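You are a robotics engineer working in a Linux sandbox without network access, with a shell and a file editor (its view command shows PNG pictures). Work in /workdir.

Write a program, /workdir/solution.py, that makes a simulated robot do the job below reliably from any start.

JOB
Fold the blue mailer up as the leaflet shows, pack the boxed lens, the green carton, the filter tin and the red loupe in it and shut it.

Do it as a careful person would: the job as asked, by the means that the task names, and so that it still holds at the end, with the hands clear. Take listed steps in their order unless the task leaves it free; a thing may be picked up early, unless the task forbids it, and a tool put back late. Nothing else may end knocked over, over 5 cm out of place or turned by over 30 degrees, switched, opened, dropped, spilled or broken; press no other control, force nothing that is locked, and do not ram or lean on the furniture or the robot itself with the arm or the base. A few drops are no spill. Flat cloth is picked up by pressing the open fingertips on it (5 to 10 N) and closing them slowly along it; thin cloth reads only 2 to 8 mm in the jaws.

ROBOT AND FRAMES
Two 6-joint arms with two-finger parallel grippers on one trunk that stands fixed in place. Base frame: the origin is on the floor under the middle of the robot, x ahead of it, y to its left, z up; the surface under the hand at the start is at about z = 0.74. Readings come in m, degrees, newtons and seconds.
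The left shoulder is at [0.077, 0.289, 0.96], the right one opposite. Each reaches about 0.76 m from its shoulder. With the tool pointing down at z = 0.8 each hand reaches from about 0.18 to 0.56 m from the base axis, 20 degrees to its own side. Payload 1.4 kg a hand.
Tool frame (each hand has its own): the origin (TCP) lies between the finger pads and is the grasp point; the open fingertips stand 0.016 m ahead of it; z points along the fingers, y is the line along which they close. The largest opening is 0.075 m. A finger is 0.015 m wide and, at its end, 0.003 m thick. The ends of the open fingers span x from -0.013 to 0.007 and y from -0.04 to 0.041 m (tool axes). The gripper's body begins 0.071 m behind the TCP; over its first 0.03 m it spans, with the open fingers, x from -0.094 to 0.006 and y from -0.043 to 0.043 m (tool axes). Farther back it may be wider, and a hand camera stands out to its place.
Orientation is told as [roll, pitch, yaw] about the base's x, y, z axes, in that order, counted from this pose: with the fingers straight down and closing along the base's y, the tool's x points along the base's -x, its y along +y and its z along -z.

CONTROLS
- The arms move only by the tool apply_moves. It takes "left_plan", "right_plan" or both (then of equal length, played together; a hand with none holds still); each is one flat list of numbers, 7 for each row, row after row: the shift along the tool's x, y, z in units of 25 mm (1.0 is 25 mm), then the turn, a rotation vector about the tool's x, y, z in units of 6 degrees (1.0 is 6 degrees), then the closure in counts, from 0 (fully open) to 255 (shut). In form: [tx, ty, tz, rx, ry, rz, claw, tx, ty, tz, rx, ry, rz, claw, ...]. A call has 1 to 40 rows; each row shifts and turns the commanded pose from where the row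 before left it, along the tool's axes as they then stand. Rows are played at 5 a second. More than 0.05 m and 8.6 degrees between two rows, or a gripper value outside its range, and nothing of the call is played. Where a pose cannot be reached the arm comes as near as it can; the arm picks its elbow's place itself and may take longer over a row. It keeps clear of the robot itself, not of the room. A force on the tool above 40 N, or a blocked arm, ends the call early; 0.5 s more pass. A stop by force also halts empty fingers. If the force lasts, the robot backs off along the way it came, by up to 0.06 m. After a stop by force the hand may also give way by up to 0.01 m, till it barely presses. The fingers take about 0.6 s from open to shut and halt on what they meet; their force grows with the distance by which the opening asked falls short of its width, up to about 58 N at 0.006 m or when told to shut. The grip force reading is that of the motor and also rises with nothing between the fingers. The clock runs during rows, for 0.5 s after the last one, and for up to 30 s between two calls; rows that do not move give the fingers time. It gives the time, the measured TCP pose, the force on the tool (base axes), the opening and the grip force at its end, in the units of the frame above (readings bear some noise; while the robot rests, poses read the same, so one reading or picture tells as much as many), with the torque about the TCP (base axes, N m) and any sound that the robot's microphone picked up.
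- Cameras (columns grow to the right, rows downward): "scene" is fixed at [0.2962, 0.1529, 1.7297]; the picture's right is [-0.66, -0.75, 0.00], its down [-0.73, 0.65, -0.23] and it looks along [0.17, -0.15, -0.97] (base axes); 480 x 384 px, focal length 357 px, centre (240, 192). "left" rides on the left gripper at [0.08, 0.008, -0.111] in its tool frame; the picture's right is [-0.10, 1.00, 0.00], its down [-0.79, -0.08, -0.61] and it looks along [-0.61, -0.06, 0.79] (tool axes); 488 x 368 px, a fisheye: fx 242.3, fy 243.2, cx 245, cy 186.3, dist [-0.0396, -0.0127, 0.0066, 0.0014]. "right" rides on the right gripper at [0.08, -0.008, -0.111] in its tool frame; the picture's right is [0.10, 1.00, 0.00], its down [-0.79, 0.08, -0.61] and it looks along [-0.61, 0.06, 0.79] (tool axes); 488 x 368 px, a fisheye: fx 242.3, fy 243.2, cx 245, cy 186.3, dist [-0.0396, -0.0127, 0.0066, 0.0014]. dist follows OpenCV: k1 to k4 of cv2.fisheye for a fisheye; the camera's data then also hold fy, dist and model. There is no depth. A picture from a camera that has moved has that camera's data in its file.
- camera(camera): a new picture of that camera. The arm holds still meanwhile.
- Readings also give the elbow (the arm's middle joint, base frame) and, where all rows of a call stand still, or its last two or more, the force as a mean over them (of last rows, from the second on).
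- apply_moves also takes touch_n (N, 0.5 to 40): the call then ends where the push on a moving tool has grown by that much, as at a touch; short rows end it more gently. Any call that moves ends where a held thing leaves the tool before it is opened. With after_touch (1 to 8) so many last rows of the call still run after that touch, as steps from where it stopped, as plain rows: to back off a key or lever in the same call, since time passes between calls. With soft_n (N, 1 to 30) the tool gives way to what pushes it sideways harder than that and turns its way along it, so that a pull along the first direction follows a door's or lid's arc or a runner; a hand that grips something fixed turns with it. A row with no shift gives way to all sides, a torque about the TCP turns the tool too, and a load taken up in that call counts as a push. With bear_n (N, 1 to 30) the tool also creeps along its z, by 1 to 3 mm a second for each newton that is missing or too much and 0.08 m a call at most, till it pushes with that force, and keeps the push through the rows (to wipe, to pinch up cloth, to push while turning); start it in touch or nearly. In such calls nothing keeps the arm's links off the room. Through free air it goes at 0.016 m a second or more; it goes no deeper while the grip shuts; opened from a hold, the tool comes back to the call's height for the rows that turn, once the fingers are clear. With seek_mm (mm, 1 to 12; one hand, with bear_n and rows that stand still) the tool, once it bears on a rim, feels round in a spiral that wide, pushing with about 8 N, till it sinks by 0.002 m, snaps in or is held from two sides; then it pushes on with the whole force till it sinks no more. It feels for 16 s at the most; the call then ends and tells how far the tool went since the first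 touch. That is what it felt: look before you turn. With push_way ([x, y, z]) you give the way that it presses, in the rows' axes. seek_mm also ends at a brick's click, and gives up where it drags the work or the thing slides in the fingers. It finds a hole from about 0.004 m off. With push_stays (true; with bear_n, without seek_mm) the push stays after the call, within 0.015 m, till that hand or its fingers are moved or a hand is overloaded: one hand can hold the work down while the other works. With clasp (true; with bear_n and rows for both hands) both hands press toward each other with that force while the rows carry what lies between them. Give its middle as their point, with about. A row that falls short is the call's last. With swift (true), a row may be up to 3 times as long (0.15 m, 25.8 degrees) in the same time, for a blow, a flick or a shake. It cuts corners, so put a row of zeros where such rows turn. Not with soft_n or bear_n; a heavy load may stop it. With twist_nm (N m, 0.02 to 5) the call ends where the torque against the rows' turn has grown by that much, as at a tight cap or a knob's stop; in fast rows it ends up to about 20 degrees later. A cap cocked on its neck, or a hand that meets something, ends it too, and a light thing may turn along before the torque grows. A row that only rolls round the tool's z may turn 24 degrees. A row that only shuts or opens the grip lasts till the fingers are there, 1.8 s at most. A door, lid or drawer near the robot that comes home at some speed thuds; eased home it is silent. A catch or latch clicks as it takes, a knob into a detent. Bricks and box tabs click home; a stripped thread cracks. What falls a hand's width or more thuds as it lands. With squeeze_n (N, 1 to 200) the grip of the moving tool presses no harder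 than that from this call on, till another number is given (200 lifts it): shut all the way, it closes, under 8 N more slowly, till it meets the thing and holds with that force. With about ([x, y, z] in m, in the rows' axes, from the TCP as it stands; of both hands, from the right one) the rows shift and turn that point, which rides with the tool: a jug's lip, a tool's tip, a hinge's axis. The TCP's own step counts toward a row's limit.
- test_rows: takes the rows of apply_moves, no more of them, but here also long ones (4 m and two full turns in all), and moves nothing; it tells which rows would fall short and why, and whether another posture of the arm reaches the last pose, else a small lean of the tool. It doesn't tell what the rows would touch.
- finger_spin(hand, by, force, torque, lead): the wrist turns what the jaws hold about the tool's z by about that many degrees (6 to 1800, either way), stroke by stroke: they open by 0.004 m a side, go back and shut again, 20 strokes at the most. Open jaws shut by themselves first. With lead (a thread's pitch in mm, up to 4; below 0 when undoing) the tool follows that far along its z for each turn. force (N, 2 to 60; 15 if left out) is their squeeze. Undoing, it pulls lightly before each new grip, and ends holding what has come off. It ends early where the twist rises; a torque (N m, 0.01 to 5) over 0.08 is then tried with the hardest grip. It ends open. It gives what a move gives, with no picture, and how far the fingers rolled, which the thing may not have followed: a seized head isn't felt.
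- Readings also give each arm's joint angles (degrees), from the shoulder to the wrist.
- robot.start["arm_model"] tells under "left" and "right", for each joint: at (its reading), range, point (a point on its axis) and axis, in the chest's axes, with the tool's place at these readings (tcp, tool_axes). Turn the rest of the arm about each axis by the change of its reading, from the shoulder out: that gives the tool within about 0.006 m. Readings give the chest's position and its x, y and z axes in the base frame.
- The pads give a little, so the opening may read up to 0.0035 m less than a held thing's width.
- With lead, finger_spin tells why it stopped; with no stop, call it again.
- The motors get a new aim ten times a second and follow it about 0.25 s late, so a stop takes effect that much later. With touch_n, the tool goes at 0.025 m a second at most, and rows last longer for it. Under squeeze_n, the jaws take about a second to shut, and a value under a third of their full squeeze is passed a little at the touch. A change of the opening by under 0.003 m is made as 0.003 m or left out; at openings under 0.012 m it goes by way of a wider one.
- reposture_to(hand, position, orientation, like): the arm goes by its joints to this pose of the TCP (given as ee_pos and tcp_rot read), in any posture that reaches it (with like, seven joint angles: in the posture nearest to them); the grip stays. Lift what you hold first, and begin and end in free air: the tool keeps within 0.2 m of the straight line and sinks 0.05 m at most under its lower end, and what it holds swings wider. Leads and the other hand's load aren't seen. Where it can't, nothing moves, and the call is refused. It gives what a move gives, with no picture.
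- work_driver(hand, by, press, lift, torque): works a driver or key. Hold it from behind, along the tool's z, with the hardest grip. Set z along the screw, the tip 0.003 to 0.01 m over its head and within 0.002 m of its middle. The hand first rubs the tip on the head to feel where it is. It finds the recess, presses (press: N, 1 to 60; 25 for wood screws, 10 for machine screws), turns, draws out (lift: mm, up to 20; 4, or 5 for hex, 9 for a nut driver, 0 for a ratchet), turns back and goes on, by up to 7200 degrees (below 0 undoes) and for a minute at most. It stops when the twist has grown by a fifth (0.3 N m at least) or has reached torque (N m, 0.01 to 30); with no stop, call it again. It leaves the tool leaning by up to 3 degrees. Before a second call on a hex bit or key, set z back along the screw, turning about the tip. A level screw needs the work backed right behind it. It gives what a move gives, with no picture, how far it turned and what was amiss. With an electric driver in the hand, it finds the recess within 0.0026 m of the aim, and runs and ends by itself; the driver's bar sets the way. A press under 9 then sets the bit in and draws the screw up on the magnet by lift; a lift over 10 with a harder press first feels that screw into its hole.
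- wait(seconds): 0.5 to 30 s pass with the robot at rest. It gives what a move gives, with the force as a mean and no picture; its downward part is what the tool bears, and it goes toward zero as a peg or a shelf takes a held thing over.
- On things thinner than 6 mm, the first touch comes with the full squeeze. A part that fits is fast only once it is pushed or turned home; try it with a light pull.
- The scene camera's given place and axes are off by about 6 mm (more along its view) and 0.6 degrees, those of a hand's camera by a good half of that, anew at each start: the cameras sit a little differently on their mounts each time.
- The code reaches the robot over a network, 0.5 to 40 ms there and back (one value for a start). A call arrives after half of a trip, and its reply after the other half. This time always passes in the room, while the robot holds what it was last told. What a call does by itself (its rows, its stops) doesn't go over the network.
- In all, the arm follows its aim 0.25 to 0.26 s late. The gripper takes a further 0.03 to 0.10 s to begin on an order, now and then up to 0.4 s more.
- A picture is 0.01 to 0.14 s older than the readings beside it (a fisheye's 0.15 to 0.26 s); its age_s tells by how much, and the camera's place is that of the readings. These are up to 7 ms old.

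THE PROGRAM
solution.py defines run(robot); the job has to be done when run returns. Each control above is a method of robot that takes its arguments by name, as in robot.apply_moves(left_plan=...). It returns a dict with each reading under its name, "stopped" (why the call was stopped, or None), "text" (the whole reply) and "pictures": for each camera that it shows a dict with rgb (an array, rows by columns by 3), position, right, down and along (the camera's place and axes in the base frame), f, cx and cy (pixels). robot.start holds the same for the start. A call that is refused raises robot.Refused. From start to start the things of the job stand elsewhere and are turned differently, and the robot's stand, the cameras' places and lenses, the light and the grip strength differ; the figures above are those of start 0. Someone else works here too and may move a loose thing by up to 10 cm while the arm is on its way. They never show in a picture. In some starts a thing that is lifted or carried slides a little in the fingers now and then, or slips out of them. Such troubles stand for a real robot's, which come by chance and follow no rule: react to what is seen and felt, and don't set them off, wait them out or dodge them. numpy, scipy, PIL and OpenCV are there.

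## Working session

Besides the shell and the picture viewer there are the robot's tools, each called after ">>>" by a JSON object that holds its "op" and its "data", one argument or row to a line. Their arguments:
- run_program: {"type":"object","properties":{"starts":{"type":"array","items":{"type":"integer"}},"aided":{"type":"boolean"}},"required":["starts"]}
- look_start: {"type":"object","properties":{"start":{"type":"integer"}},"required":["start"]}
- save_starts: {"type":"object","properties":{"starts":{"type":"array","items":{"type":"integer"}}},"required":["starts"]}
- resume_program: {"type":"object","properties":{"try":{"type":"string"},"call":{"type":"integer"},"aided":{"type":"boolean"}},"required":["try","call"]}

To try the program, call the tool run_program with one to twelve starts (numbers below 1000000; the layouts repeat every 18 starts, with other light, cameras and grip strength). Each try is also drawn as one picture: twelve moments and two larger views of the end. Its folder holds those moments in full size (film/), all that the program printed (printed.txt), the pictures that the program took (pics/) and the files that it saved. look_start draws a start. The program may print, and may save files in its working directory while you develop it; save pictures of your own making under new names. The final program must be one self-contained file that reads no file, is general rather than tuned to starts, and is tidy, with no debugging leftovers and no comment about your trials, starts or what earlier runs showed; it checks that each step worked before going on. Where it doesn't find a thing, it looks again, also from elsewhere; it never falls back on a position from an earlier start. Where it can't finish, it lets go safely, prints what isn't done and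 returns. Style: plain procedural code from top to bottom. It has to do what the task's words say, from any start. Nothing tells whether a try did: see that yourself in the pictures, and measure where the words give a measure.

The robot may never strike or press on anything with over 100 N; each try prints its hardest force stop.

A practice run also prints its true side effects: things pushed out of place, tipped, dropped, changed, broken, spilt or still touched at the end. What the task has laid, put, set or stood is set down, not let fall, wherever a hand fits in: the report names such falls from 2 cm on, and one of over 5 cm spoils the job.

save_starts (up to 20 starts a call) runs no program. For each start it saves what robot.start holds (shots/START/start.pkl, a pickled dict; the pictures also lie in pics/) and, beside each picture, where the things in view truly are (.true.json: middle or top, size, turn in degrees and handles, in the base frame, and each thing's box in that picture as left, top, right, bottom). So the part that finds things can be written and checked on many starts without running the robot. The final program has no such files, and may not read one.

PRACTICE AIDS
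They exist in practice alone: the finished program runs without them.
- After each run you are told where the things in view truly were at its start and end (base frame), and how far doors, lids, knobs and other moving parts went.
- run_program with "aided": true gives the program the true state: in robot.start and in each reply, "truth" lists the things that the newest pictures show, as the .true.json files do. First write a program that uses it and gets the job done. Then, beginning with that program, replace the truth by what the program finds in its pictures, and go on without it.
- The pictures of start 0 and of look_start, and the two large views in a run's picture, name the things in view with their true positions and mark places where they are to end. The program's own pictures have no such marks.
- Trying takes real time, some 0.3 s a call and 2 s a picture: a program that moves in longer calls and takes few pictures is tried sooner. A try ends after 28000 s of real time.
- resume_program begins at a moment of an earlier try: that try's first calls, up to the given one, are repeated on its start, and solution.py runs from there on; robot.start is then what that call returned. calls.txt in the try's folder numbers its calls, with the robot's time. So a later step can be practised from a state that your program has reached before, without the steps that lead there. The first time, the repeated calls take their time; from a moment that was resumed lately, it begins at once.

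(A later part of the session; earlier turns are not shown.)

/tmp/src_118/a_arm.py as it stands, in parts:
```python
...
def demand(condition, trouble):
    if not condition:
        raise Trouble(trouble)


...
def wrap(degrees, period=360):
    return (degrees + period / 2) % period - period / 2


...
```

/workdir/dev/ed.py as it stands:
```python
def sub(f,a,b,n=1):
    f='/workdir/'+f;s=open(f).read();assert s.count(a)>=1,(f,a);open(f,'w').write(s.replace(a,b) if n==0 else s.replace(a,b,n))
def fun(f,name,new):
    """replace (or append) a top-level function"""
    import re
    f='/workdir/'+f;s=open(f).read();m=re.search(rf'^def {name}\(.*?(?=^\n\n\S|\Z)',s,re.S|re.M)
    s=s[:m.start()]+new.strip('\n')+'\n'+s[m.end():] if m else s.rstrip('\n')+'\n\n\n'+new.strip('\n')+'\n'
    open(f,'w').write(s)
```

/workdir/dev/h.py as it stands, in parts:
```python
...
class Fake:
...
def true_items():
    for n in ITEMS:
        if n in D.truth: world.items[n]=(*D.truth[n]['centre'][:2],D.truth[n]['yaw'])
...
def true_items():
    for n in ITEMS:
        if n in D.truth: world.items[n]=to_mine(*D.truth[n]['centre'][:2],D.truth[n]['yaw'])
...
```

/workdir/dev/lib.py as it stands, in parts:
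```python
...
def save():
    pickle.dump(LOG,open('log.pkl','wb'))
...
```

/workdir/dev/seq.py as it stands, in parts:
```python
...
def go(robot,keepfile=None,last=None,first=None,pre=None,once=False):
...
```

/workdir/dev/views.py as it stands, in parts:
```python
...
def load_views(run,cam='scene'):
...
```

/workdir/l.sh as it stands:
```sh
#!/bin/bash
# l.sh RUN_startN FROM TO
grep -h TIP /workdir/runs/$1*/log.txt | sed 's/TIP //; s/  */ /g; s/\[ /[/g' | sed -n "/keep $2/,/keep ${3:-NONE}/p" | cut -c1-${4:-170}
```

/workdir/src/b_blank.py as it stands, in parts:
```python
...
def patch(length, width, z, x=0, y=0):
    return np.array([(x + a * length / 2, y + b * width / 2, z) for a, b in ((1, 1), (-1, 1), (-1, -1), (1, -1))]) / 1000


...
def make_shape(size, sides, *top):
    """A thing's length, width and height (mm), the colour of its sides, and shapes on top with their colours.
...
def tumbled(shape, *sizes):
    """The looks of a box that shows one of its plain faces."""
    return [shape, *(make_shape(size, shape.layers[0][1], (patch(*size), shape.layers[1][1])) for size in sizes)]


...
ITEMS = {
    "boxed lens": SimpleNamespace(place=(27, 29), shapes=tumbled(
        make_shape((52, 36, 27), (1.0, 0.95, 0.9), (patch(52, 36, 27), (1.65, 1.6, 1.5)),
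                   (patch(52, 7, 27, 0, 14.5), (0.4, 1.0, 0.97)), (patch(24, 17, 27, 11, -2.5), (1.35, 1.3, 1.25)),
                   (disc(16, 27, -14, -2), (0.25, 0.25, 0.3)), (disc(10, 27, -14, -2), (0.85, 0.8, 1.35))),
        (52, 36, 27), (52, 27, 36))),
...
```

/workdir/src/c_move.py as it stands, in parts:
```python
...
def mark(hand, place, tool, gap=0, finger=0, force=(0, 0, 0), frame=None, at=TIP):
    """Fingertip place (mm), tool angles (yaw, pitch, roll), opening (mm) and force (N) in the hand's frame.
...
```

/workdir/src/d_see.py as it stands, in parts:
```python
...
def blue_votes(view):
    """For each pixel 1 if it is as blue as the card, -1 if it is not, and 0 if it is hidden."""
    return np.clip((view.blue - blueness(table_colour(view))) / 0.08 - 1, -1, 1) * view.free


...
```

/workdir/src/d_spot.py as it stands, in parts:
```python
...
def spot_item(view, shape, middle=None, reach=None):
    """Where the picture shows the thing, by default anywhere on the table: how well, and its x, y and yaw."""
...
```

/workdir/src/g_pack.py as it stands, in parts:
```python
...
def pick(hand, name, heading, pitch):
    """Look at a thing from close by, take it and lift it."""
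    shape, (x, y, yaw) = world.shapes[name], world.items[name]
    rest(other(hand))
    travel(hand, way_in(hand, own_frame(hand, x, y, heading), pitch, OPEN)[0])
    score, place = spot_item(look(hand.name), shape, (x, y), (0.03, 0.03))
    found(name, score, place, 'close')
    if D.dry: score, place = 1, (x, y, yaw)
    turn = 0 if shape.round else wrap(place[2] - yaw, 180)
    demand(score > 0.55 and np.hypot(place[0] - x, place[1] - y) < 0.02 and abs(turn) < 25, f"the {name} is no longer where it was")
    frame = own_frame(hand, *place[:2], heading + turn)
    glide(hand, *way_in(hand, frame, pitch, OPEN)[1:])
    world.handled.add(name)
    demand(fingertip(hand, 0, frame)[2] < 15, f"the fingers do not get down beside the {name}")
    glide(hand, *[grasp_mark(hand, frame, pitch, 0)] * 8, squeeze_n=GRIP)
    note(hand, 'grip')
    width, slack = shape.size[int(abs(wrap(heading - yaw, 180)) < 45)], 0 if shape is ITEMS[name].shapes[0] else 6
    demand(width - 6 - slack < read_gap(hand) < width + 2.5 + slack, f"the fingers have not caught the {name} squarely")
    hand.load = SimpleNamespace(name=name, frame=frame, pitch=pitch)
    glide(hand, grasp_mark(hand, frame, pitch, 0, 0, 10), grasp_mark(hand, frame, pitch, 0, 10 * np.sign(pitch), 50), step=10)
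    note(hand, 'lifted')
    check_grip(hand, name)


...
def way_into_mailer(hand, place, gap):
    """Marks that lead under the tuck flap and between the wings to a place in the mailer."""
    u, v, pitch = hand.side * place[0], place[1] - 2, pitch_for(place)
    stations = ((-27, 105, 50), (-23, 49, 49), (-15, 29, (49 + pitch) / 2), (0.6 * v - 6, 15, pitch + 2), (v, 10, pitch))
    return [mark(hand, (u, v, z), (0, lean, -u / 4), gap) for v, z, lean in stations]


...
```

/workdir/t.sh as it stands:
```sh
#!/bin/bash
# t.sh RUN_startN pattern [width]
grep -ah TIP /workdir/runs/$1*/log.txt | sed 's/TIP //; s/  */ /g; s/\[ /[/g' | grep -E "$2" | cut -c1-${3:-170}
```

```bash
cd /workdir; cat src/e_tpush.py | sed -n 60,108p; grep -n "class Fake" -A28 dev/h.py | cut -c1-220
```

```text
def push_along(way):
    """Move the shut fingertips along this way on the table. Tells whether an arm could do so."""
    options = []
    for hand in world.hands.values():
        around = obstacles(hand)
        bearing = np.degrees(np.angle(way.mean() - 0.06 - 0.3j * hand.side))
        for turn, pitch in itertools.product((0, 45, -45, 90, -90), (20, 30, 42)):
            marks = [mark(hand, (0, 0, z), (0, pitch, 0), force=(0, 0, -load), frame=own_frame(hand, tip.real, tip.imag, bearing + turn))
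                     for tip, z, load in [(way[0], 50, 0), *((tip, 0, 2.5) for tip in way)]]
            raised = [(p + 0.03 * Z, *others) for p, *others in marks[1::3]]
            options.append((min(ease(hand, raised, around), ease(hand, marks[1::4]) - 5, 22) - abs(turn) / 20 - abs(pitch - 25) / 10, hand, marks))
    room, hand, marks = max(options, key=lambda option: option[0])
    if room < 10:
        return False
    travel(hand, marks[0])
    glide(hand, *marks[1:], step=10)
    for _ in range(2):
        lag = (marks[-1][0] - measured_pose(hand)[0]) * [1, 1, 0]
        farther = (hand.aim[0] + lag, *marks[-1][1:])
        if np.linalg.norm(lag) > 0.003 and ease(hand, [farther]) > 0:
            glide(hand, farther)
        log('TIP lag', np.round(lag * 1000, 1), np.round(fingertip(hand)[2], 1))
    glide(hand, shifted(hand, (0, 0, 50)), step=15)
    note(hand, 'pushed')
    rest(hand)
    return True


def station_mailer():
    """Push the flat mailer to where both arms can fold it. A push that did not help is not tried again."""
    tried, best = set(), np.inf
    for _ in range(20):
        off = off_station(world.box["x"] + 1j * world.box["y"], np.exp(1j * np.radians(world.box["yaw"])))
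        log('TIP off', round(off, 1), *(round(world.box[k], 3) for k in ('x', 'y', 'yaw')))
        if off < 1:
            return
        if off < best - 0.5:
            tried, best = set(), off
        try:
            for number, way in [push for push in plan_pushes() if push[0] not in tried][:30]:
                tried.add(number)
                if push_along(way):
                    break
        except Trouble as trouble:
            print(f"Pushing the mailer: {trouble}.")
            failed(trouble)
            withdraw()
        observe(far=True)
    raise Trouble("the mailer does not come into place")
86:class Fake:
87-    def __init__(s,n):
88-        s.start=pickle.load(open(f'/workdir/shots/{n}/start.pkl','rb'));s.r=dict(s.start,text='',stopped=None);D.dry=True
89-        s.start['truth']=json.load(open(f'/workdir/shots/{n}/pics/000_scene.true.json'))['things']
90-    def sync(s):
91-        for h in world.hands.values():
92-            p,R=chain(h.arm,h.q)[:2]
93-            s.r.update({h.name+'_ee_pos':p,h.name+'_tcp_rot':Rotation.from_matrix(R@DOWN).as_euler('xyz',degrees=True),h.name+'_gripper_width':max(h.gap,0.002),h.name+'_joint angles':np.insert(h.q,2,0)})
94-        world.reply=s.r
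95-    def apply_moves(s,**k): s.sync();return s.r
96-    def camera(s,camera): return dict(s.r,pictures=s.start['pictures'])
97-    def wait(s,seconds): return s.r
98-    def reposture_to(s,**k): s.sync();return s.r
99-def assume(**k):
100-    if D.dry: world.box.update(k)
101-def record(f):
102-    """run f in a dry run; returns the balls of every row"""
103-    global send
104-    out=[];s0=send
105-    def s1(hand,path,**k):
106-        q=hand.q
107-        for p,R,gap,F in path: q=true_solve(hand,p,R,q)[0];out.append(arm_balls(hand,q,gap))
108-        return _send(hand,path,**k)
109-    send=s1
110-    try: f()
111-    finally: send=s0
112-    return out
113-def best_hold(hand,path,cands,n=6,gap=0):
114-    from scipy.spatial import cKDTree
```

```bash
cd /workdir; cat > solution.py <<'E'
exec(open('/workdir/dev/seq.py').read())
def pre(): world.box.update(back=90,tuck=80)
def run(robot): go(robot,('118_start51','StraiMaile'),pre=pre)
if __name__=='__main__': run(Fake(15))
E
cd /tmp; time python3 /workdir/solution.py 2>&1 | tail -20 | cut -c1-220
```

```text
  near ('PackLens', 'l', 'tuck') (0, array([27, 27, 10]))
  near ('PackTin', 'r', 'tuck') (3, array([-29, -25,  10]))
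  near ('PackLoupe', 'r', 'tuck') (-9, array([ 29, -24,  10]))
  near ('ShutLid', 'r', 'tuck') (-9, array([  0, -10, 122]))
real	0m15.959s
user	0m16.030s
sys	0m0.100s
```

>>> {"op": "resume_program", "data": {
  "try": "118_start51",
  "call": 702,
  "aided": true
}}

```text
start 51: the program ran to its end; ended at 1754 s after 92 calls; force stops 0; side effects: none; picture: runs/121_start51/film.png
truly, at the start (base frame, m): blue mailer middle [0.409, -0.049, 0.741], turned -109.0 degrees; boxed lens middle [0.576, 0.228, 0.753], turned -111.0 degrees; blue mailer inside top [0.413, -0.05, 0.743], turned -109.0 degrees; green carton middle [0.465, 0.236, 0.751], turned 135.0 degrees; filter tin middle [0.616, -0.313, 0.75], turned -62.0 degrees; red loupe middle [0.442, -0.297, 0.754], turned 111.0 degrees; blue mailer left front ear middle [0.366, 0.09, 0.741], turned to -0.0 degrees (shut 90.0, open 0.0); blue mailer front wall middle [0.326, -0.02, 0.741], turned to 0.0 degrees (shut 90.0, open 0.0); blue mailer left outer wall middle [0.45, 0.067, 0.741], turned to -0.0 degrees (shut 90.0, open 0.0); blue mailer left wall top middle [0.46, 0.098, 0.741], turned to 0.0 degrees (shut 90.0, open 0.0); blue mailer right front ear middle [0.289, -0.13, 0.741], turned to -0.0 degrees (shut 90.0, open 0.0); blue mailer left inner wall middle [0.471, 0.128, 0.741], turned to 0.0 degrees (shut 90.0, open 0.0); blue mailer right outer wall middle [0.369, -0.164, 0.741], turned to -0.0 degrees (shut 90.0, open 0.0); blue mailer left back ear middle [0.529, 0.032, 0.741], turned to 0.0 degrees (shut 90.0, open 0.0); blue mailer back wall middle [0.493, -0.078, 0.741], turned to -0.0 degrees (shut 90.0, open 0.0); blue mailer right inner wall middle [0.348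, -0.225, 0.741], turned to 0.0 degrees (shut 90.0, open 0.0)
truly, at the end (base frame, m): green carton middle [0.448, -0.009, 0.754], turned 176.0 degrees; filter tin middle [0.405, 0.045, 0.765], turned 41.0 degrees; red loupe middle [0.399, -0.011, 0.766], turned -170.0 degrees; blue mailer left wall top middle [0.423, 0.108, 0.8], turned to 89.5 degrees (shut 90.0, open 0.0); blue mailer left outer wall middle [0.423, 0.111, 0.771], turned to 89.5 degrees (shut 90.0, open 0.0); blue mailer left inner wall middle [0.423, 0.104, 0.771], turned to 89.7 degrees (shut 90.0, open 0.0); blue mailer left lid wing middle [0.422, 0.096, 0.776], turned to 101.0 degrees (shut 90.0, open 0.0); blue mailer right wall top middle [0.418, -0.072, 0.8], turned to 86.7 degrees (shut 90.0, open 0.0); blue mailer right front ear middle [0.385, -0.072, 0.769], turned to 89.5 degrees (shut 90.0, open 0.0); blue mailer right outer wall middle [0.418, -0.076, 0.771], turned to 89.5 degrees (shut 90.0, open 0.0); blue mailer right inner wall middle [0.419, -0.069, 0.771], turned to 92.5 degrees (shut 90.0, open 0.0); blue mailer right lid wing middle [0.419, -0.059, 0.776], turned to 103.1 degrees (shut 90.0, open 0.0); blue mailer front wall middle [0.361, 0.019, 0.77], turned to 89.4 degrees (shut 90.0, open 0.0); blue mailer tuck flap middle [0.368, 0.019, 0.769], turned to 96.1 degrees (shut 90.0, open 0.0); blue mailer lid middle [0.421, 0.018, 0.797], turned to 91.2 degrees (shut 90.0, open 0.0); blue mailer back wall middle [0.479, 0.016, 0.771], turned to 91.3 degrees (shut 90.0, open 0.0)
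truly, parts that move: blue mailer left front ear turns from 90 (shut) to 0 (open) degrees: -0 at the start, -0 to -0 on the way, -0 at the end; blue mailer front wall turns from 90 (shut) to 0 (open) degrees: 0 at the start, 0 to 90.6 on the way, 89.4 at the end; blue mailer left outer wall turns from 90 (shut) to 0 (open) degrees: -0 at the start, -0 to 89.5 on the way, 89.5 at the end; blue mailer left wall top turns from 90 (shut) to 0 (open) degrees: 0 at the start, 0 to 89.6 on the way, 89.5 at the end; blue mailer right front ear turns from 90 (shut) to 0 (open) degrees: -0 at the start, -0 to 89.5 on the way, 89.5 at the end; blue mailer left inner wall turns from 90 (shut) to 0 (open) degrees: 0 at the start, 0 to 89.7 on the way, 89.7 at the end; blue mailer right outer wall turns from 90 (shut) to 0 (open) degrees: -0 at the start, -0 to 89.5 on the way, 89.5 at the end; blue mailer left back ear turns from 90 (shut) to 0 (open) degrees: 0 at the start, 0 to 0 on the way, 0 at the end
Trying to pack the boxed lens: the left arm was stopped: stopped in row 16 (left hand): the held thing left the tool; the commanded pose is now the measured one.
```

```bash
cd /workdir; ./l.sh 121_start51 PackLens | cut -c1-210 | head -90
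```

```text
== keep PackLens call 728 
items lens[25 32 15] 88 t0 carton[319 140 10] 55 t0 tin[-422 157 9] 70 t0 loupe[-422 -22 13] -1 t0
green carton 45.6 left 326 44.0
found close green carton 0.97 [0.548 0.34 145. ] err 1 -1 -0
732 l grip [324 129 6] F [0 0 1] g33 o1 
733 l lifted [328 115 51] F [-1 0 -1] g33 o1 
736 l set [-27 24 11] F [1 -1 0] g33 o2 
738 l out [-27 -27 105] F [-1 0 0] g41 o1 
seen 0.92 n0 x+1.5 y-1.5 yaw-0.5
== keep PackCarto call 740 
items lens[25 32 15] 87 t0 carton[-28 29 13] 86 t0 tin[-422 156 9] 69 t0 loupe[-422 -23 13] -2 t0
filter tin 47.7 right -60 23.0
found close filter tin 0.97 [0.571 -0.398 0. ] err 0 1 0
744 r grip [414 160 8] F [-1 -2 1] g44 o1 
745 r lifted [405 152 51] F [0 2 -2] g44 o1 
748 r set [-31 -23 21] F [2 -3 5] g44 o0 
750 r out [-28 -28 101] F [0 0 -1] g52 o1 wingL=101
seen 0.91 n0 x+2.2 y-1.6 yaw-0.7
== keep PackTin call 752 
items lens[26 35 15] 90 t0 carton[-29 29 13] 87 t0 tin[25 -11 24] -51 t43 loupe[-422 -22 13] -1 t0
red loupe 47.658 right -100 23.42
found close red loupe 0.93 [0.391 -0.402 0. ] err -1 -1 0
756 r grip [418 -21 5] F [-1 0 2] g36 o1 
757 r lifted [409 -22 54] F [0 -1 -1] g36 o1 
759 r set [28 -22 20] F [1 -3 4] g35 o1 
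761 r out [31 -27 102] F [0 0 -1] g43 o0 
seen 0.91 n0 x+2.1 y-1.7 yaw-0.7
== keep PackLoupe call 763 
items lens[27 35 15] 90 t0 carton[-27 31 13] 86 t0 tin[26 -11 24] -49 t43 loupe[-30 -17 25] -78 t41
767 r astride [1 34 148] F [-1 3 3] g40 o1 lid=14 tuck=116
770 r astride [1 14 133] F [-1 1 3] g38 o1 lid=30
771 r astride [0 1 120] F [0 0 6] g38 o1 lid=42
774 r astride [1 -11 98] F [0 -2 3] g38 o1 lid=61
777 r astride [1 -15 88] F [0 -2 3] g38 o1 lid=69
780 r astride [1 -18 76] F [0 -1 2] g38 o1 lid=78
783 r pressed [4 -13 58] F [2 0 12] g69 o1 lid=91 tuck=96
786 r off [4 -13 58] F [2 0 7] g70 o1 
787 r off [4 -13 59] F [2 0 5] g70 o1 
788 r off [1 -19 60] F [0 1 1] g70 o1 
789 r off [3 -23 60] F [0 1 0] g70 o1 
790 r off [3 -24 106] F [0 0 -1] g70 o1 
lid 91 [8616, 8179, 9050, 9414, 9831, 10152, 10272] 
== keep ShutLid call 794 
items lens[28 35 15] 90 t0 carton[-27 31 13] 87 t0 tin[26 -12 24] -48 t43 loupe[-30 -17 25] -79 t41
```

View /workdir/runs/121_start51/film.png

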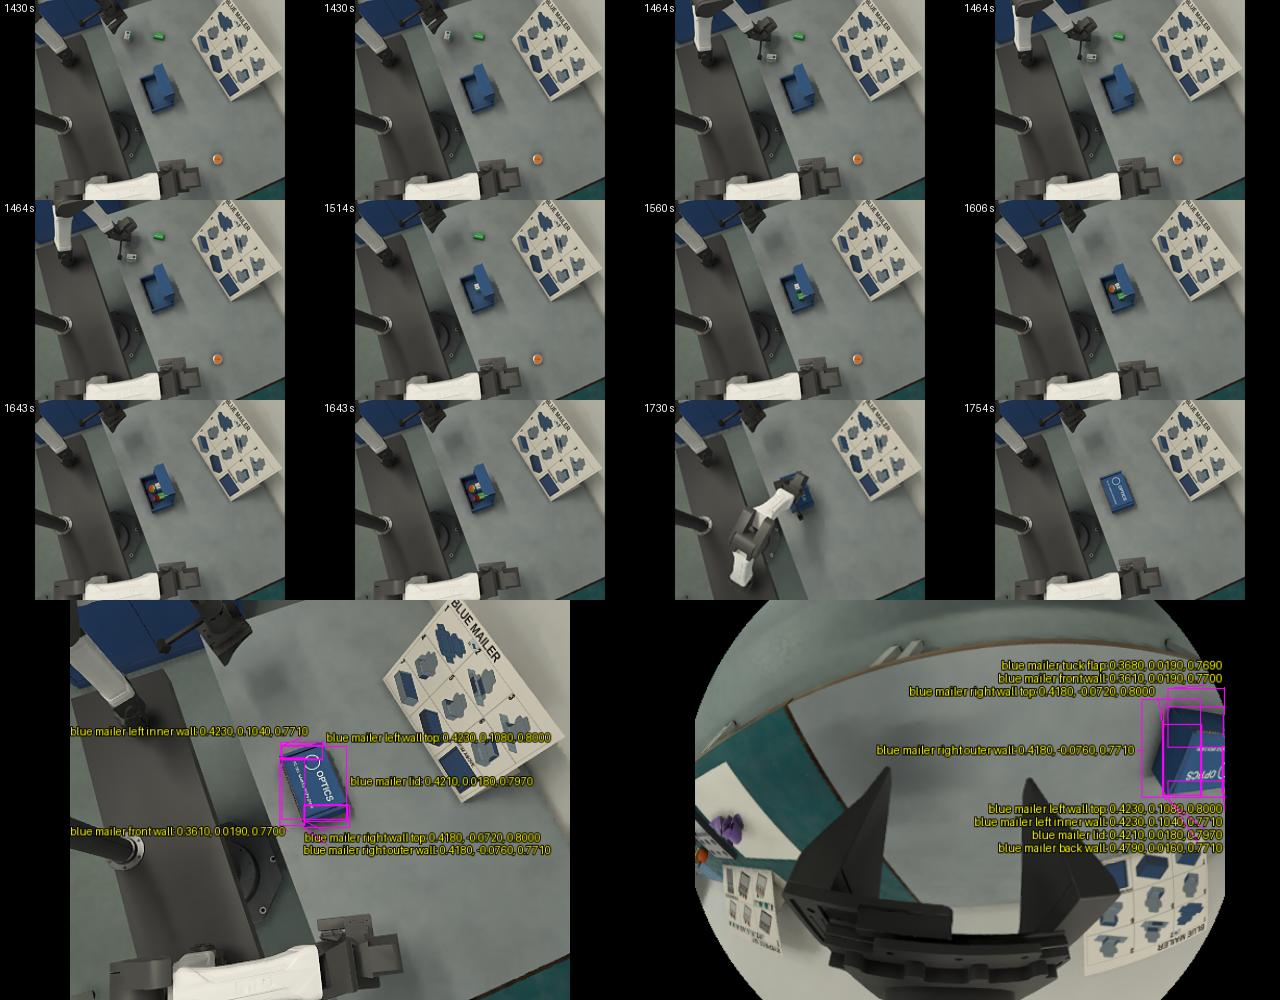

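```bash
cd /workdir; cat > /tmp/p.py <<'E'
import sys;sys.path.insert(0,'/workdir/dev')
from ed import *
f='src/g_pack.py'
sub(f,'''(0, lean, -u / 4), gap) for v, z, lean in stations]''','''(0, lean, -u / 4), gap) for way, z, lean in stations]''')
sub(f,'''return [mark(hand, (u, v, z), (0, lean''','''return [mark(hand, (u, min(way, v), z), (0, lean''')
E
python3 /tmp/p.py; cat > solution.py <<'E'
exec(open('/workdir/dev/seq.py').read())
def pre(): world.box.update(back=90,tuck=80)
def run(robot): go(robot,('118_start49','StraiMaile'),pre=pre)
E
grep -n "def way_into_mailer" -A6 src/g_pack.py
```

```text
135:def way_into_mailer(hand, place, gap):
136-    """Marks that lead under the tuck flap and between the wings to a place in the mailer."""
137-    u, v, pitch = hand.side * place[0], place[1] - 2, pitch_for(place)
138-    stations = ((-27, 105, 50), (-23, 49, 49), (-15, 29, (49 + pitch) / 2), (0.6 * v - 6, 15, pitch + 2), (v, 10, pitch))
139-    return [mark(hand, (u, min(way, v), z), (0, lean, -u / 4), gap) for way, z, lean in stations]
140-
141-
```

>>> {"op": "resume_program", "data": {
  "try": "118_start49",
  "call": 676,
  "aided": true
}}

```text
start 49: the program ran to its end; ended at 1547 s after 64 calls; force stops 1, the hardest at 40 N; side effects: none; picture: runs/122_start49/film.png
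truly, at the start (base frame, m): blue mailer middle [0.325, 0.035, 0.741], turned -69.0 degrees; boxed lens middle [0.545, 0.278, 0.753], turned 35.0 degrees; blue mailer inside top [0.329, 0.036, 0.743], turned -69.0 degrees; green carton middle [0.374, 0.357, 0.751], turned 43.0 degrees; filter tin middle [0.401, -0.243, 0.75], turned -48.0 degrees; red loupe middle [0.264, -0.294, 0.754], turned 16.0 degrees; blue mailer left back ear middle [0.365, 0.174, 0.741], turned to 0.0 degrees (shut 90.0, open 0.0); blue mailer right front ear middle [0.285, -0.105, 0.741], turned to -0.0 degrees (shut 90.0, open 0.0); blue mailer left outer wall middle [0.281, 0.149, 0.741], turned to -0.0 degrees (shut 90.0, open 0.0); blue mailer right outer wall middle [0.369, -0.08, 0.741], turned to -0.0 degrees (shut 90.0, open 0.0); blue mailer right wall top middle [0.38, -0.11, 0.741], turned to 0.0 degrees (shut 90.0, open 0.0); blue mailer left wall top middle [0.27, 0.179, 0.741], turned to 0.0 degrees (shut 90.0, open 0.0); blue mailer right inner wall middle [0.392, -0.14, 0.741], turned to 0.0 degrees (shut 90.0, open 0.0); blue mailer left lid wing middle [0.452, 0.194, 0.741], turned to 0.0 degrees (shut 90.0, open 0.0); blue mailer back wall middle [0.408, 0.066, 0.741], turned to -0.0 degrees (shut 90.0, open 0.0); blue mailer left inner wall middle [0.259, 0.209, 0.741], turned to 0.0 degrees (shut 90.0, open 0.0)
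truly, at the end (base frame, m): blue mailer middle [0.382, -0.009, 0.741], turned -91.0 degrees; boxed lens middle [0.57, 0.382, 0.758], turned 29.0 degrees; blue mailer inside top [0.386, -0.009, 0.743], turned -91.0 degrees; green carton middle [0.374, 0.357, 0.751], turned 43.0 degrees; filter tin middle [0.366, -0.408, 0.75], turned -20.0 degrees; red loupe middle [0.428, -0.412, 0.754], turned 97.0 degrees; blue mailer left wall top middle [0.384, 0.081, 0.8], turned to 81.8 degrees (shut 90.0, open 0.0); blue mailer left lid wing middle [0.421, 0.067, 0.858], turned to 103.4 degrees (shut 90.0, open 0.0); blue mailer right wall top middle [0.379, -0.099, 0.8], turned to 88.4 degrees (shut 90.0, open 0.0); blue mailer right lid wing middle [0.417, -0.087, 0.858], turned to 103.3 degrees (shut 90.0, open 0.0); blue mailer left inner wall middle [0.384, 0.077, 0.772], turned to 97.4 degrees (shut 90.0, open 0.0); blue mailer right outer wall middle [0.379, -0.103, 0.771], turned to 89.5 degrees (shut 90.0, open 0.0); blue mailer tuck flap middle [0.414, -0.01, 0.921], turned to 73.1 degrees (shut 90.0, open 0.0); blue mailer front wall middle [0.323, -0.008, 0.77], turned to 90.4 degrees (shut 90.0, open 0.0); blue mailer lid middle [0.439, -0.011, 0.857], turned to 0.6 degrees (shut 90.0, open 0.0); blue mailer back wall middle [0.441, -0.011, 0.771], turned to 90.3 degrees (shut 90.0, open 0.0)
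truly, parts that move: blue mailer left back ear turns from 90 (shut) to 0 (open) degrees: 0 at the start, 0 to 172 on the way, 89.5 at the end; blue mailer right front ear turns from 90 (shut) to 0 (open) degrees: -0 at the start, -78.9 to 170.4 on the way, 89.5 at the end; blue mailer left outer wall turns from 90 (shut) to 0 (open) degrees: -0 at the start, -0 to 90.7 on the way, 89.6 at the end; blue mailer right outer wall turns from 90 (shut) to 0 (open) degrees: -0 at the start, -0 to 90.9 on the way, 89.5 at the end; blue mailer right wall top turns from 90 (shut) to 0 (open) degrees: 0 at the start, 0 to 98.7 on the way, 88.4 at the end; blue mailer left wall top turns from 90 (shut) to 0 (open) degrees: 0 at the start, 0 to 99.3 on the way, 81.8 at the end; blue mailer right inner wall turns from 90 (shut) to 0 (open) degrees: 0 at the start, 0 to 99.2 on the way, 90.8 at the end; blue mailer left lid wing turns from 90 (shut) to 0 (open) degrees: 0 at the start, -0.7 to 172 on the way, 103.4 at the end
Trying to pack the boxed lens: the left arm was stopped: stopped in row 40 (left hand): the held thing left the tool; the commanded pose is now the measured one.
Trying to pack the boxed lens: the boxed lens is no longer where it was.
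Trying to pack the boxed lens: the boxed lens is no longer where it was.
Trying to pack the boxed lens: the boxed lens is no longer where it was.
Trying to pack the boxed lens: the boxed lens is no longer where it was.
Trying to pack the boxed lens: the boxed lens is no longer where it was.
```

```bash
cd /workdir; ./t.sh 122_start49 "retry|found|grip|set |items|lid [0-9]|seen" 200
```

```text
found close boxed lens 0.75 [0.566 0.404 60. ] err -1 -2 -0
681 l grip [399 174 6] F [-1 -1 0] g35 o1 front=90 back=90 tuck=73 fearR=90 bearR=90 outerR=90 topR=88 innerR=91 wingR=103 fearL=90 bearL=90 outerL=90 topL=82 innerL=97 wingL=103 X=382 Y=-9 yaw=-91
retry PackLens call 683: the left arm was stopped: stopped in row 40 (left hand): the held thing left the tool; the commanded pose is now the measured one | send:106 < send:85 < travel:218 < lower_int
seen 0.84 n0 x-1.2 y-2.4 yaw+0.1
found (52, 27, 36) boxed lens 0.69 [0.362 0.306 25. ] err -1 0 1
found close boxed lens 0.77 [0.361 0.305 24. ] err -1 -1 -0
695 l grip [307 -27 6] F [0 -1 2] g51 o1 
found close boxed lens 0.23 [0.564 0.398 210. ] err -3 -2 -1
retry PackLens call 703: the boxed lens is no longer where it was | demand:31 < demand:10 < pick:106 < pack:224 l:[389. 174. 88.] g75 r:[365. -96. 172.] g75 
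seen 0.82 n0 x-1.0 y-2.3 yaw+0.1
found (52, 27, 36) boxed lens 0.78 [0.567 0.401 210. ] err 0 0 -1
found close boxed lens 0.24 [0.564 0.398 210. ] err -3 -3 -1
retry PackLens call 711: the boxed lens is no longer where it was | demand:31 < demand:10 < pick:106 < pack:224 l:[391. 171. 87.] g75 r:[364. -96. 172.] g75 
seen 0.84 n0 x-1.1 y-2.1 yaw-0.0
found (52, 27, 36) boxed lens 0.78 [0.567 0.401 210. ] err 0 0 -1
found close boxed lens 0.24 [0.564 0.398 210. ] err -3 -3 -1
retry PackLens call 719: the boxed lens is no longer where it was | demand:31 < demand:10 < pick:106 < pack:224 l:[391. 170. 88.] g75 r:[365. -95. 172.] g75 
seen 0.85 n0 x-1.0 y-2.4 yaw+0.0
found (52, 27, 36) boxed lens 0.79 [0.567 0.401 210. ] err 0 0 -1
found close boxed lens 0.23 [0.564 0.398 210. ] err -3 -2 -1
retry PackLens call 727: the boxed lens is no longer where it was | demand:31 < demand:10 < pick:106 < pack:224 l:[391. 170. 87.] g75 r:[365. -96. 172.] g75 
seen 0.85 n0 x-1.0 y-2.2 yaw+0.1
found (52, 27, 36) boxed lens 0.78 [0.567 0.401 210. ] err 0 0 -1
found close boxed lens 0.25 [0.564 0.398 210. ] err -3 -3 -1
retry PackLens call 735: the boxed lens is no longer where it was | demand:31 < demand:10 < pick:106 < pack:224 l:[392. 170. 87.] g75 r:[365. -95. 172.] g75 
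seen 0.85 n0 x-1.1 y-2.2 yaw+0.0
```

```bash
cd /workdir; cat > /tmp/s.py <<'E'
exec(open('/workdir/dev/views.py').read())
from PIL import Image
W=[v for v in load_views('122_start49',['left']) ]
print([(v.n,v.tag) for v in W])
Image.fromarray(np.hstack([W[1].raw,W[2].raw])).resize((1464,552)).save('/tmp/v.png')
E
cd /tmp; python3 s.py; cd /workdir; grep -n "stop" runs/122_start49/calls.txt | cut -c1-260 | tail -5; ./l.sh 122_start49 StraiMaile | cut -c1-200 | tail -42 | head -24
```

```text
[(679, 'PackLens'), (693, 'PackLens'), (703, 'PackLens'), (711, 'PackLens'), (719, 'PackLens'), (727, 'PackLens'), (735, 'PackLens')]
```

View /tmp/v.png

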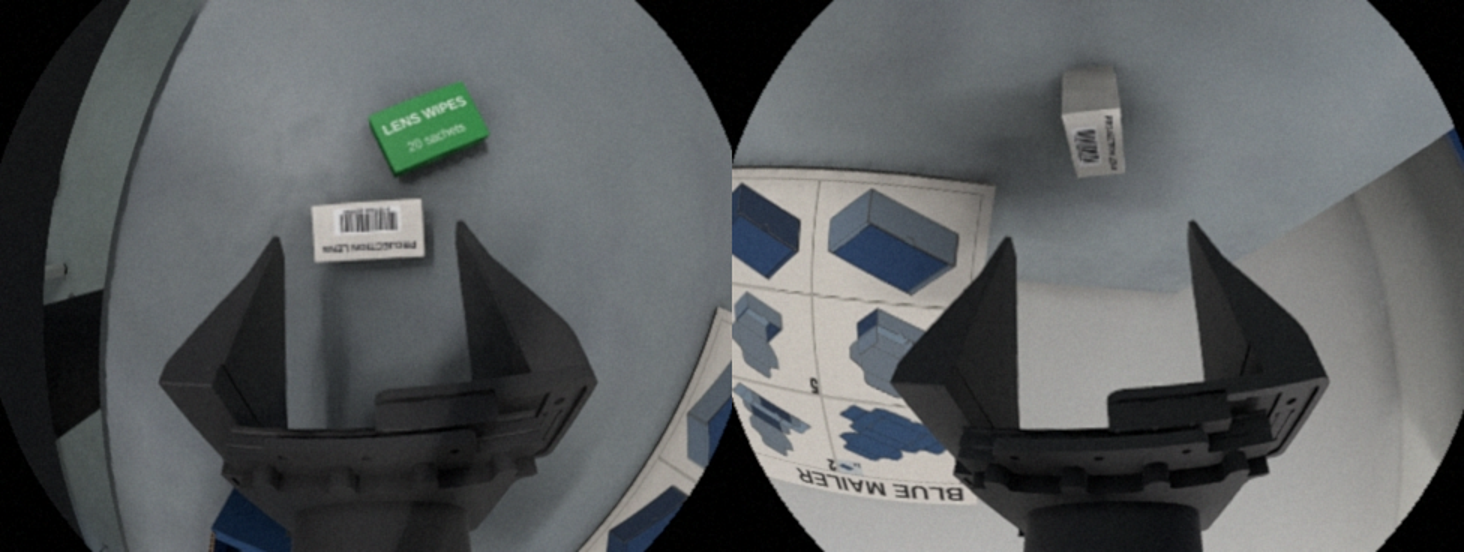

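```bash
cd /workdir; grep -n -i "force\|stop" runs/122_start49/log.txt 2>/dev/null| cut -c1-260 | tail -5; ls runs/122_start49; sed -n 676,700p runs/122_start49/calls.txt | cut -c1-160; cat src/c_move.py
```

```text
5:TIP ODD 683 stopped in row 40 (left hand): the held thing left the tool; the commanded pose is now the measured one
6:TIP retry PackLens call 683: the left arm was stopped: stopped in row 40 (left hand): the held thing left the tool; the commanded pose is now the measured one | send:106 < send:85 < travel:218 < lower_into_mailer:159 < pack:225 l:[229. -95. 101.] g21 r:[ 362
calls.txt
film
film.png
log.txt
pics
pics.pkl
printed.txt
solution.py
676 1348.5 s camera
677 1349.5 s wait
678 1353.9 s apply_moves
679 1353.9 s camera
680 1358.1 s apply_moves
681 1362.9 s apply_moves
682 1364.8 s apply_moves
683 1375.1 s apply_moves
684 1377.0 s apply_moves
685 1378.3 s apply_moves
686 1382.5 s apply_moves
687 1383.5 s apply_moves
688 1387.5 s apply_moves
689 1391.0 s apply_moves
690 1391.0 s camera
691 1391.4 s camera
692 1412.6 s apply_moves
693 1412.7 s camera
694 1415.8 s apply_moves
695 1419.5 s apply_moves
696 1421.5 s apply_moves
697 1430.6 s apply_moves
698 1431.3 s apply_moves
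699 1433.9 s apply_moves
700 1437.2 s apply_moves
# ---------------------------------------------------------------- moving

FRICTION_BAND = np.array([0.25, 0.7, 0.5, 0.45, 0.45, 0.35])    # degrees that a joint trails its command
PLAY = np.array([0, 0, 0, 0.6, 0.6, 0.6])                        # degrees per N m that the readings miss
GIVE = np.degrees(1 / np.array([75, 75, 75, 11, 11, 10])) + PLAY  # degrees per N m in all
MOST_LEAD = 0.108                                                # a command farther ahead counts as blocked
TIP = np.array([0.004, 0, 0.0135])                               # the shut fingertips in the tool frame
PALM = np.array([0.006, 0, -0.071])                               # the palm's edge on the camera's side
SWEEP = np.array([7, 7, 6, 4, 3, 2])                             # mm that the hand moves for a degree of each joint


def read_pose(hand):
    turn = Rotation.from_euler("xyz", world.reply[hand.name + "_tcp_rot"], degrees=True)
    return np.array(world.reply[hand.name + "_ee_pos"]), turn.as_matrix() @ DOWN


def read_joints(hand):
    return solve(hand.arm, *read_pose(hand), np.array(world.reply[hand.name + "_joint angles"])[JOINTS])[0]


def read_gap(hand):
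    return world.reply[hand.name + "_gripper_width"] * 1000


def wrench(force, lever):
    return np.r_[force, np.cross(lever, force)]


def measured_pose(hand):
    q = read_joints(hand)
    _, R, J, _ = chain(hand.arm, q)
    return true_pose(hand, q + PLAY * (J.T @ wrench(world.reply[hand.name + "_force"], R @ TIP)))


def take_over(hand):
    """Go on from where the readings say that the hand is."""
    hand.sent, hand.q = read_pose(hand), read_joints(hand)
    hand.aim, hand.force, hand.trail = true_pose(hand, hand.q), np.zeros(6), np.zeros(6)


def command(hand):
    """Tell the robot the pose that was last sent outright. Rows are only steps, and one that falls short shifts all after it."""
    p, R = hand.sent
    turn, joints = Rotation.from_matrix(R @ DOWN).as_euler("xyz", degrees=True), world.reply[hand.name + "_joint angles"]
    with suppress(world.robot.Refused):
        world.reply = world.robot.reposture_to(hand=hand.name, position=p.tolist(), orientation=turn.tolist(), like=list(map(float, joints)))


def make_hand(name, side):
    arm = read_arm(world.robot.start, name)
    hand = SimpleNamespace(name=name, letter=name[0].upper(), side=side, arm=arm, true=bent_arm(arm, np.zeros(60)), load=None, holds=None,
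                           way_out=[], friction=FRICTION_BAND, level=TABLE + 0.0025)
    hand.gap = read_gap(hand) / 1000
    take_over(hand)
    return hand


def other(hand):
    return world.hands[-hand.side]


def lead(hand, q, force):
    """How far the joint commands have to lie ahead for the hand to press with this force and torque."""
    J = chain(hand.arm, q)[2]
    ahead = GIVE * (J.T @ force)
    return ahead * MOST_LEAD / max(np.linalg.norm(J[:3] @ np.radians(ahead)), MOST_LEAD)


def send(hand, path, **options):
    """Play a path of true TCP poses, each with an opening and the force that the tips are to press with."""
    rows, sources = [], []
    for index, (p, R, gap, force) in enumerate(path):
        q, miss = true_solve(hand, p, R, hand.q)
        if miss > 0.004:
            break
        hand.trail = np.clip(hand.trail + (q - hand.q) / 0.15, -1, 1)
        hand.q, hand.aim, hand.gap, hand.force = q, (p, R), gap, force
        q = q + lead(hand, q, force) + hand.friction * hand.trail
        first, last = hand.sent, chain(hand.arm, np.clip(q, *(hand.arm.range + [0.5, -0.5]).T))[:2]
        count = steps(first, last, 0.045, 8)
        for k in range(1, count + 1):
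            (p0, R0), hand.sent = hand.sent, between(first, last, k / count)
            rows.append([*(R0.T @ (hand.sent[0] - p0) / 0.025), *(np.degrees(rotvec(R0.T @ hand.sent[1])) / 6),
                         np.clip(255 * (1 - gap * 1000 / OPEN), 0, 255)])
            sources.append(index)
    for k in range(0, len(rows), 40):
        plan = [float(value) for row in rows[k:k + 40] for value in row]
        try:
            world.reply = world.robot.apply_moves(**{hand.name + "_plan": plan}, **options)
        except world.robot.Refused as refusal:
            take_over(hand)
            command(hand)
            raise Trouble(f"the {hand.name} arm refuses to move: {refusal}")
        world.clicks += "click" in world.reply["text"]
        why = world.reply["stopped"]
        if why:                            # a stop makes both arms slack
            partner = other(hand)
            pressing = (*partner.aim, partner.gap, partner.force)
            take_over(hand)
            take_over(partner)
            row = re.search(r"row (\d+).*held thing left", why)
            if row and not hand.load:      # card that gives way between the fingers reads as a thing that left them
                if pressing[3].any():
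                    glide(partner, pressing)
                return send(hand, path[sources[min(k + int(row[1]) - 1, len(rows) - 1)]:], **options)
            raise Trouble(f"the {hand.name} arm was stopped: {why}")
        shortfalls = re.findall(r"short by ([\d.]+) m and ([\d.]+) degrees", world.reply["text"])
        if "out of reach" in world.reply["text"] and (not shortfalls or (np.float64(shortfalls) > [0.002, 6]).any()):
            take_over(hand)
            command(hand)
            raise Trouble(f"the {hand.name} arm fell short of a pose")
    if miss > 0.004:
        raise Trouble(f"a pose is out of the {hand.name} arm's reach")


def glide(hand, *marks, step=6, **options):
    """Move in straight lines through the marks, by this many mm a row."""
    path, last = [], (*hand.aim, hand.gap, hand.force)
    for mark in marks:
        count = max(steps(last, mark, step / 1000, 5), int(np.linalg.norm(mark[3] - last[3]) / 3) + 1)
        for share in np.arange(1, count + 1) / count:
            path.append((*between(last, mark, share), *(a + (b - a) * share for a, b in zip(last[2:], mark[2:]))))
        last = mark
    send(hand, path, **options)


def follow(hand, *marks, most=8):
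    """Lead the fingertips through the marks. Where they lag, push harder, by up to this many N."""
    extra = np.zeros(3)
    for p, R, gap, force in marks:
        for _ in range(3):
            glide(hand, (p, R, gap, force + wrench(extra, R @ TIP)))
            place, axes = measured_pose(hand)
            lag, J = p + R @ TIP - place - axes @ TIP, chain(hand.arm, hand.q)[2][:3]
            extra = extra + 0.8 * np.linalg.solve(J * np.radians(GIVE) @ J.T, lag)
            extra *= most / max(np.linalg.norm(extra), most)
            if np.linalg.norm(lag) < 0.004:
                break
        D.fine and note(hand, f'  lag {np.linalg.norm(lag) * 1e3:.0f} x{np.round(box_frame(hand)[1].T @ extra)}', -1)


def obstacles(hand, but=None):
    """What the hand has to keep clear of: the other arm, and points on the card and the things."""
    partner = other(hand)
    points = [item_points(name) for name in world.items if name not in (but, hand.load and hand.load.name)]
    points.append(card_points(world.box) if world.box else np.zeros((1, 3)))
    return arm_balls(partner, partner.q, partner.gap), cKDTree(np.vstack(points))


def clearance(hand, q, gap, around, floor=TABLE + 0.03):
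    """The least distance of the arm from the other arm, the trunk, the table, the leaflet, the card and the things."""
    balls = arm_balls(hand, q, gap)
    held = np.vstack([balls, [*true_pose(hand, q)[0], 0.03]]) if hand.load else balls
    return min(ball_gap(balls, around[0]) - 0.01, trunk_gap(hand, q), (balls[:, 2] - balls[:, 3]).min() - floor,
               (np.maximum(world.far + 0.03 + 0.25 * (balls[:, 2] - TABLE) - balls[:, 0], np.abs(balls[:, 1]) - 0.35) - balls[:, 3]).min(),
               (around[1].query(held[:, :3])[0] - held[:, 3]).min())


def ease(hand, marks, around=None):
    """How well the arm can take these poses: its least room (mm) or twice its least joint margin (degrees)."""
    q, rooms = None, []
    for p, R, gap, force in marks:
        q, miss = true_solve(hand, p, R, q)
        if miss > 0.001:
            return -100
        rooms += [2 * joint_margin(hand.arm, q), 1000 * trunk_gap(hand, q + lead(hand, q, force))]
        rooms += [1000 * clearance(hand, q, gap, around, 0)] if around else []
    return min(rooms)


def joint_line(a, b):
    return np.linspace(a, b, int(np.abs((b - a) / [3, 3, 3, 5, 5, 7]).max()) + 2)[1:]


def find_way(hand, goal, gap, margin):
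    """The shortest clear way to these joint angles that leads over some postures scattered round the direct one."""
    around, chance, count = obstacles(hand), np.random.default_rng(0), 400
    ends = [(q, clearance(hand, q, gap, around) - 0.003) for q in (hand.q, goal)]

    def clear(q):
        wanted = min(margin, *(room + np.abs(q - end).max() * margin / 38 for end, room in ends))
        return clearance(hand, q, gap, around) > wanted

    if all(map(clear, joint_line(hand.q, goal))):
        return joint_line(hand.q, goal)
    scatter = chance.normal(size=(count, 6)) * np.linspace(10, 130, count)[:, None] / SWEEP
    nodes = np.clip(hand.q + chance.random((count, 1)) * (goal - hand.q) + scatter, *(hand.arm.range + [5, -5]).T)
    shifts = [far * Z for far in (0.04, 0.08, 0.13, 0.18, 0.24)] + [far * hand.side * Y for far in (0.08, 0.14, 0.2)]
    beside = [solve(hand.arm, p + shift, R, q)[0] for q, (p, R, _, _) in ((q, chain(hand.arm, q)) for q, _ in ends) for shift in shifts]
    nodes = np.array([hand.q, *filter(clear, [*beside, *nodes]), goal])
    costs = cdist(nodes * SWEEP, nodes * SWEEP) + 20
    if hand.load:       # carry things low
        costs += [5000 * max(true_pose(hand, q)[0][2] - TABLE - 0.12, 0) for q in nodes]
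    costs[-1, -1] = 0
    queue, ways = [(0, 0, 0, None)], {}
    for _ in range(4000):
        if not queue:
            break
        _, cost, node, before = heapq.heappop(queue)
        leg = [] if before is None or node in ways else list(joint_line(nodes[before], nodes[node]))
        if node not in ways and all(map(clear, leg[::3] + leg[1::3] + leg[2::3])):
            ways[node] = ways.get(before, []) + leg
            if node == len(nodes) - 1:
                return ways[node]
            for after in set(range(len(nodes))) - set(ways):
                heapq.heappush(queue, (cost + costs[node, after] + 1.5 * costs[after, -1], cost + costs[node, after], after, node))
    if margin > 0.01:
        return find_way(hand, goal, gap, 0.008)
    raise Trouble(f"no clear way for the {hand.name} arm")


def travel(hand, mark):
    """Move to the mark by the joints, by a detour if the direct way is not clear."""
    goal, miss = true_solve(hand, *mark[:2])
    if miss > 0.002:
        raise Trouble(f"a pose is out of the {hand.name} arm's reach")
    way = find_way(hand, goal, OPEN / 1000 if hand.load else max(hand.gap, mark[2]), 0.025)
    send(hand, [(*true_pose(hand, q), *mark[2:]) for q in way[:-1]] + [mark, mark])
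    if steps(read_pose(hand), chain(hand.arm, hand.q), 0.005, 2) > 1:
        command(hand)
        log('TIP resync', hand.name, round(np.linalg.norm(read_pose(hand)[0] - chain(hand.arm, hand.q)[0]) * 1e3))


def tool_axes(yaw, pitch, roll):
    return rot(Z, yaw) @ rot(Y, roll) @ rot(X, pitch) @ np.array([[0, -1, 0], [-1, 0, 0], [0, 0, -1]])


def own_frame(hand, x=0.0, y=0.0, heading=0.0):
    """A hand's frame on the table: u to its own side, v away from the robot, z up."""
    return np.array([x, y, hand.level]), rot(Z, heading) @ np.c_[hand.side * Y, X, Z]


def box_frame(hand):
    """The hand's frame in the middle of the mailer's base, along its edges."""
    return own_frame(hand, world.box["x"], world.box["y"], wrap(world.box["yaw"], 90))


def mark(hand, place, tool, gap=0, finger=0, force=(0, 0, 0), frame=None, at=TIP):
    """Fingertip place (mm), tool angles (yaw, pitch, roll), opening (mm) and force (N) in the hand's frame.

    At no yaw the fingers' fins point along v and they close along u. Pitch leans the hand toward the robot,
    roll to its own side. The place is that of the outer fingertip (finger 1), the inner one (-1) or their middle.
    """
    origin, axes = frame or box_frame(hand)
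    R = tool_axes(*tool)
    p = np.array(place) / 1000 - R @ (TIP - Y * finger * gap / 2000)
    R = axes @ R @ np.diag([1, -hand.side, 1])
    return origin + axes @ p, R, gap / 1000, wrench(axes @ force, R @ at)


def fingertip(hand, finger=0, frame=None):
    """Where the fingertip is, in mm in the hand's frame."""
    origin, axes = frame or box_frame(hand)
    p, R = measured_pose(hand)
    return axes.T @ (p + R @ (TIP + Y * hand.side * finger * read_gap(hand) / 2000) - origin) * 1000


def shifted(hand, shift=(0, 0, 0), gap=None):
    """The hand's present aim, shifted by these mm in its frame and with no force."""
    gap = hand.gap if gap is None else gap / 1000
    return hand.aim[0] + box_frame(hand)[1] @ shift / 1000, hand.aim[1], gap, np.zeros(6)


def rest(hand):
    if np.linalg.norm(hand.aim[0] - hand.rest[0]) > 0.001:
        travel(hand, (*hand.rest, hand.gap, np.zeros(6)))


def come_out(hand):
    """Go back up the way by which the hand came into the mailer."""
    marks, hand.way_out = hand.way_out, []
    glide(hand, *((p, R, hand.gap, force) for p, R, _, force in marks if p[2] > hand.aim[0][2] + 0.002 or p is marks[-1][0]))


def withdraw():
    """After a trouble: let go of the card, draw both hands back along their fingers and bring them to rest."""
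    hands = sorted(world.hands.values(), key=lambda hand: -np.linalg.norm(hand.aim[0] - hand.rest[0]))
    for hand in hands:
        hand.holds, hand.load = None, hand.load if read_gap(hand) > 17 else None
        with suppress(Trouble):
            if not hand.load:
                glide(hand, *[shifted(hand, gap=min(read_gap(hand) + 18, OPEN))] * 3, squeeze_n=200)
            if hand.way_out:
                come_out(hand)
            elif hand.aim[0][2] < hand.rest[0][2] - 0.02:
                glide(hand, (hand.aim[0] - 0.03 * hand.aim[1][:, 2] + 0.04 * Z, *shifted(hand)[1:]), step=10)
    for hand in hands * 2:
        with suppress(Trouble):
            rest(hand)
```

```bash
cd /workdir; cat > /tmp/p.py <<'E'
import sys;sys.path.insert(0,'/workdir/dev')
from ed import *
f='src/g_pack.py'
sub(f,'''    turn = 0 if shape.round else wrap(place[2] - yaw, 180)
    demand(score > 0.55 and np.hypot(place[0] - x, place[1] - y) < 0.02 and abs(turn) < 25, f"the {name} is no longer where it was")
''','''    off, turn = np.hypot(place[0] - x, place[1] - y), 0 if shape.round else wrap(place[2] - yaw, 180)
    least = 0.15 if world.troubled and off < 0.008 else 0.55        # after a trouble it has just been seen there
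    demand(score > least and off < 0.02 and abs(turn) < 25, f"the {name} is no longer where it was")
''')
f='src/b_blank.py'
sub(f,'''    """The looks of a box that shows one of its plain faces."""
    return [shape, *(make_shape(size, shape.layers[0][1], (patch(*size), shape.layers[1][1])) for size in sizes)]
''','''    """The looks of a box upright, then with a plain face up, then with a barcode up."""
    sides, top = shape.layers[0][1], shape.layers[1][1]
    plain = [make_shape(size, sides, (patch(*size), top)) for size in sizes]
    return [shape, *plain, make_shape(sizes[-1], sides, (patch(*sizes[-1]), top), (patch(28, 10, sizes[-1][2], 0, 4), (0.9, 0.9, 0.9)))]
''')
E
python3 /tmp/p.py; cat > /tmp/s.py <<'E'
exec(open('/workdir/dev/views.py').read())
W=load_views('122_start49',['left','scene'])
for v in W[:7]:
    v.votes=blue_votes(v);world.box=v.prior;t=v.true_items['boxed lens'] if v.true_items else None
    if t is None: continue
    print(v.n,v.cam,[ (round(s,2),np.round(np.subtract(p[:2],t[:2])*1e3).tolist()) for s,p in (spot_item(v,sh,t[:2],(.03,.03)) for sh in ITEMS['boxed lens'].shapes)])
E
cd /tmp; python3 s.py | sed 's/np.float..//g'
```

```text
679 left [((0.75), [-1.0, -2.0]), ((0.03), [5.0, -4.0]), ((0.06), [-4.0, -12.0]), ((0.06), [-4.0, -14.0])]
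690 scene [((0.21), [-2.0, 17.0]), ((0.52), [1.0, 4.0]), ((0.7), [-1.0, 0.0]), ((0.69), [-1.0, 1.0])]
691 scene [((0.21), [-2.0, 17.0]), ((0.52), [1.0, 4.0]), ((0.69), [-1.0, 0.0]), ((0.7), [-1.0, 1.0])]
693 left [((0.16), [0.0, -5.0]), ((0.52), [-2.0, 1.0]), ((0.77), [-1.0, -1.0]), ((0.69), [-1.0, -1.0])]
703 left [((0.06), [-6.0, -10.0]), ((0.12), [5.0, 4.0]), ((0.23), [-3.0, -2.0]), ((0.36), [-2.0, -2.0])]
708 scene [((0.19), [22.0, 11.0]), ((0.6), [3.0, 6.0]), ((0.78), [0.0, 1.0]), ((0.74), [0.0, 0.0])]
709 scene [((0.18), [22.0, 11.0]), ((0.6), [3.0, 6.0]), ((0.78), [0.0, 1.0]), ((0.74), [0.0, 0.0])]
```

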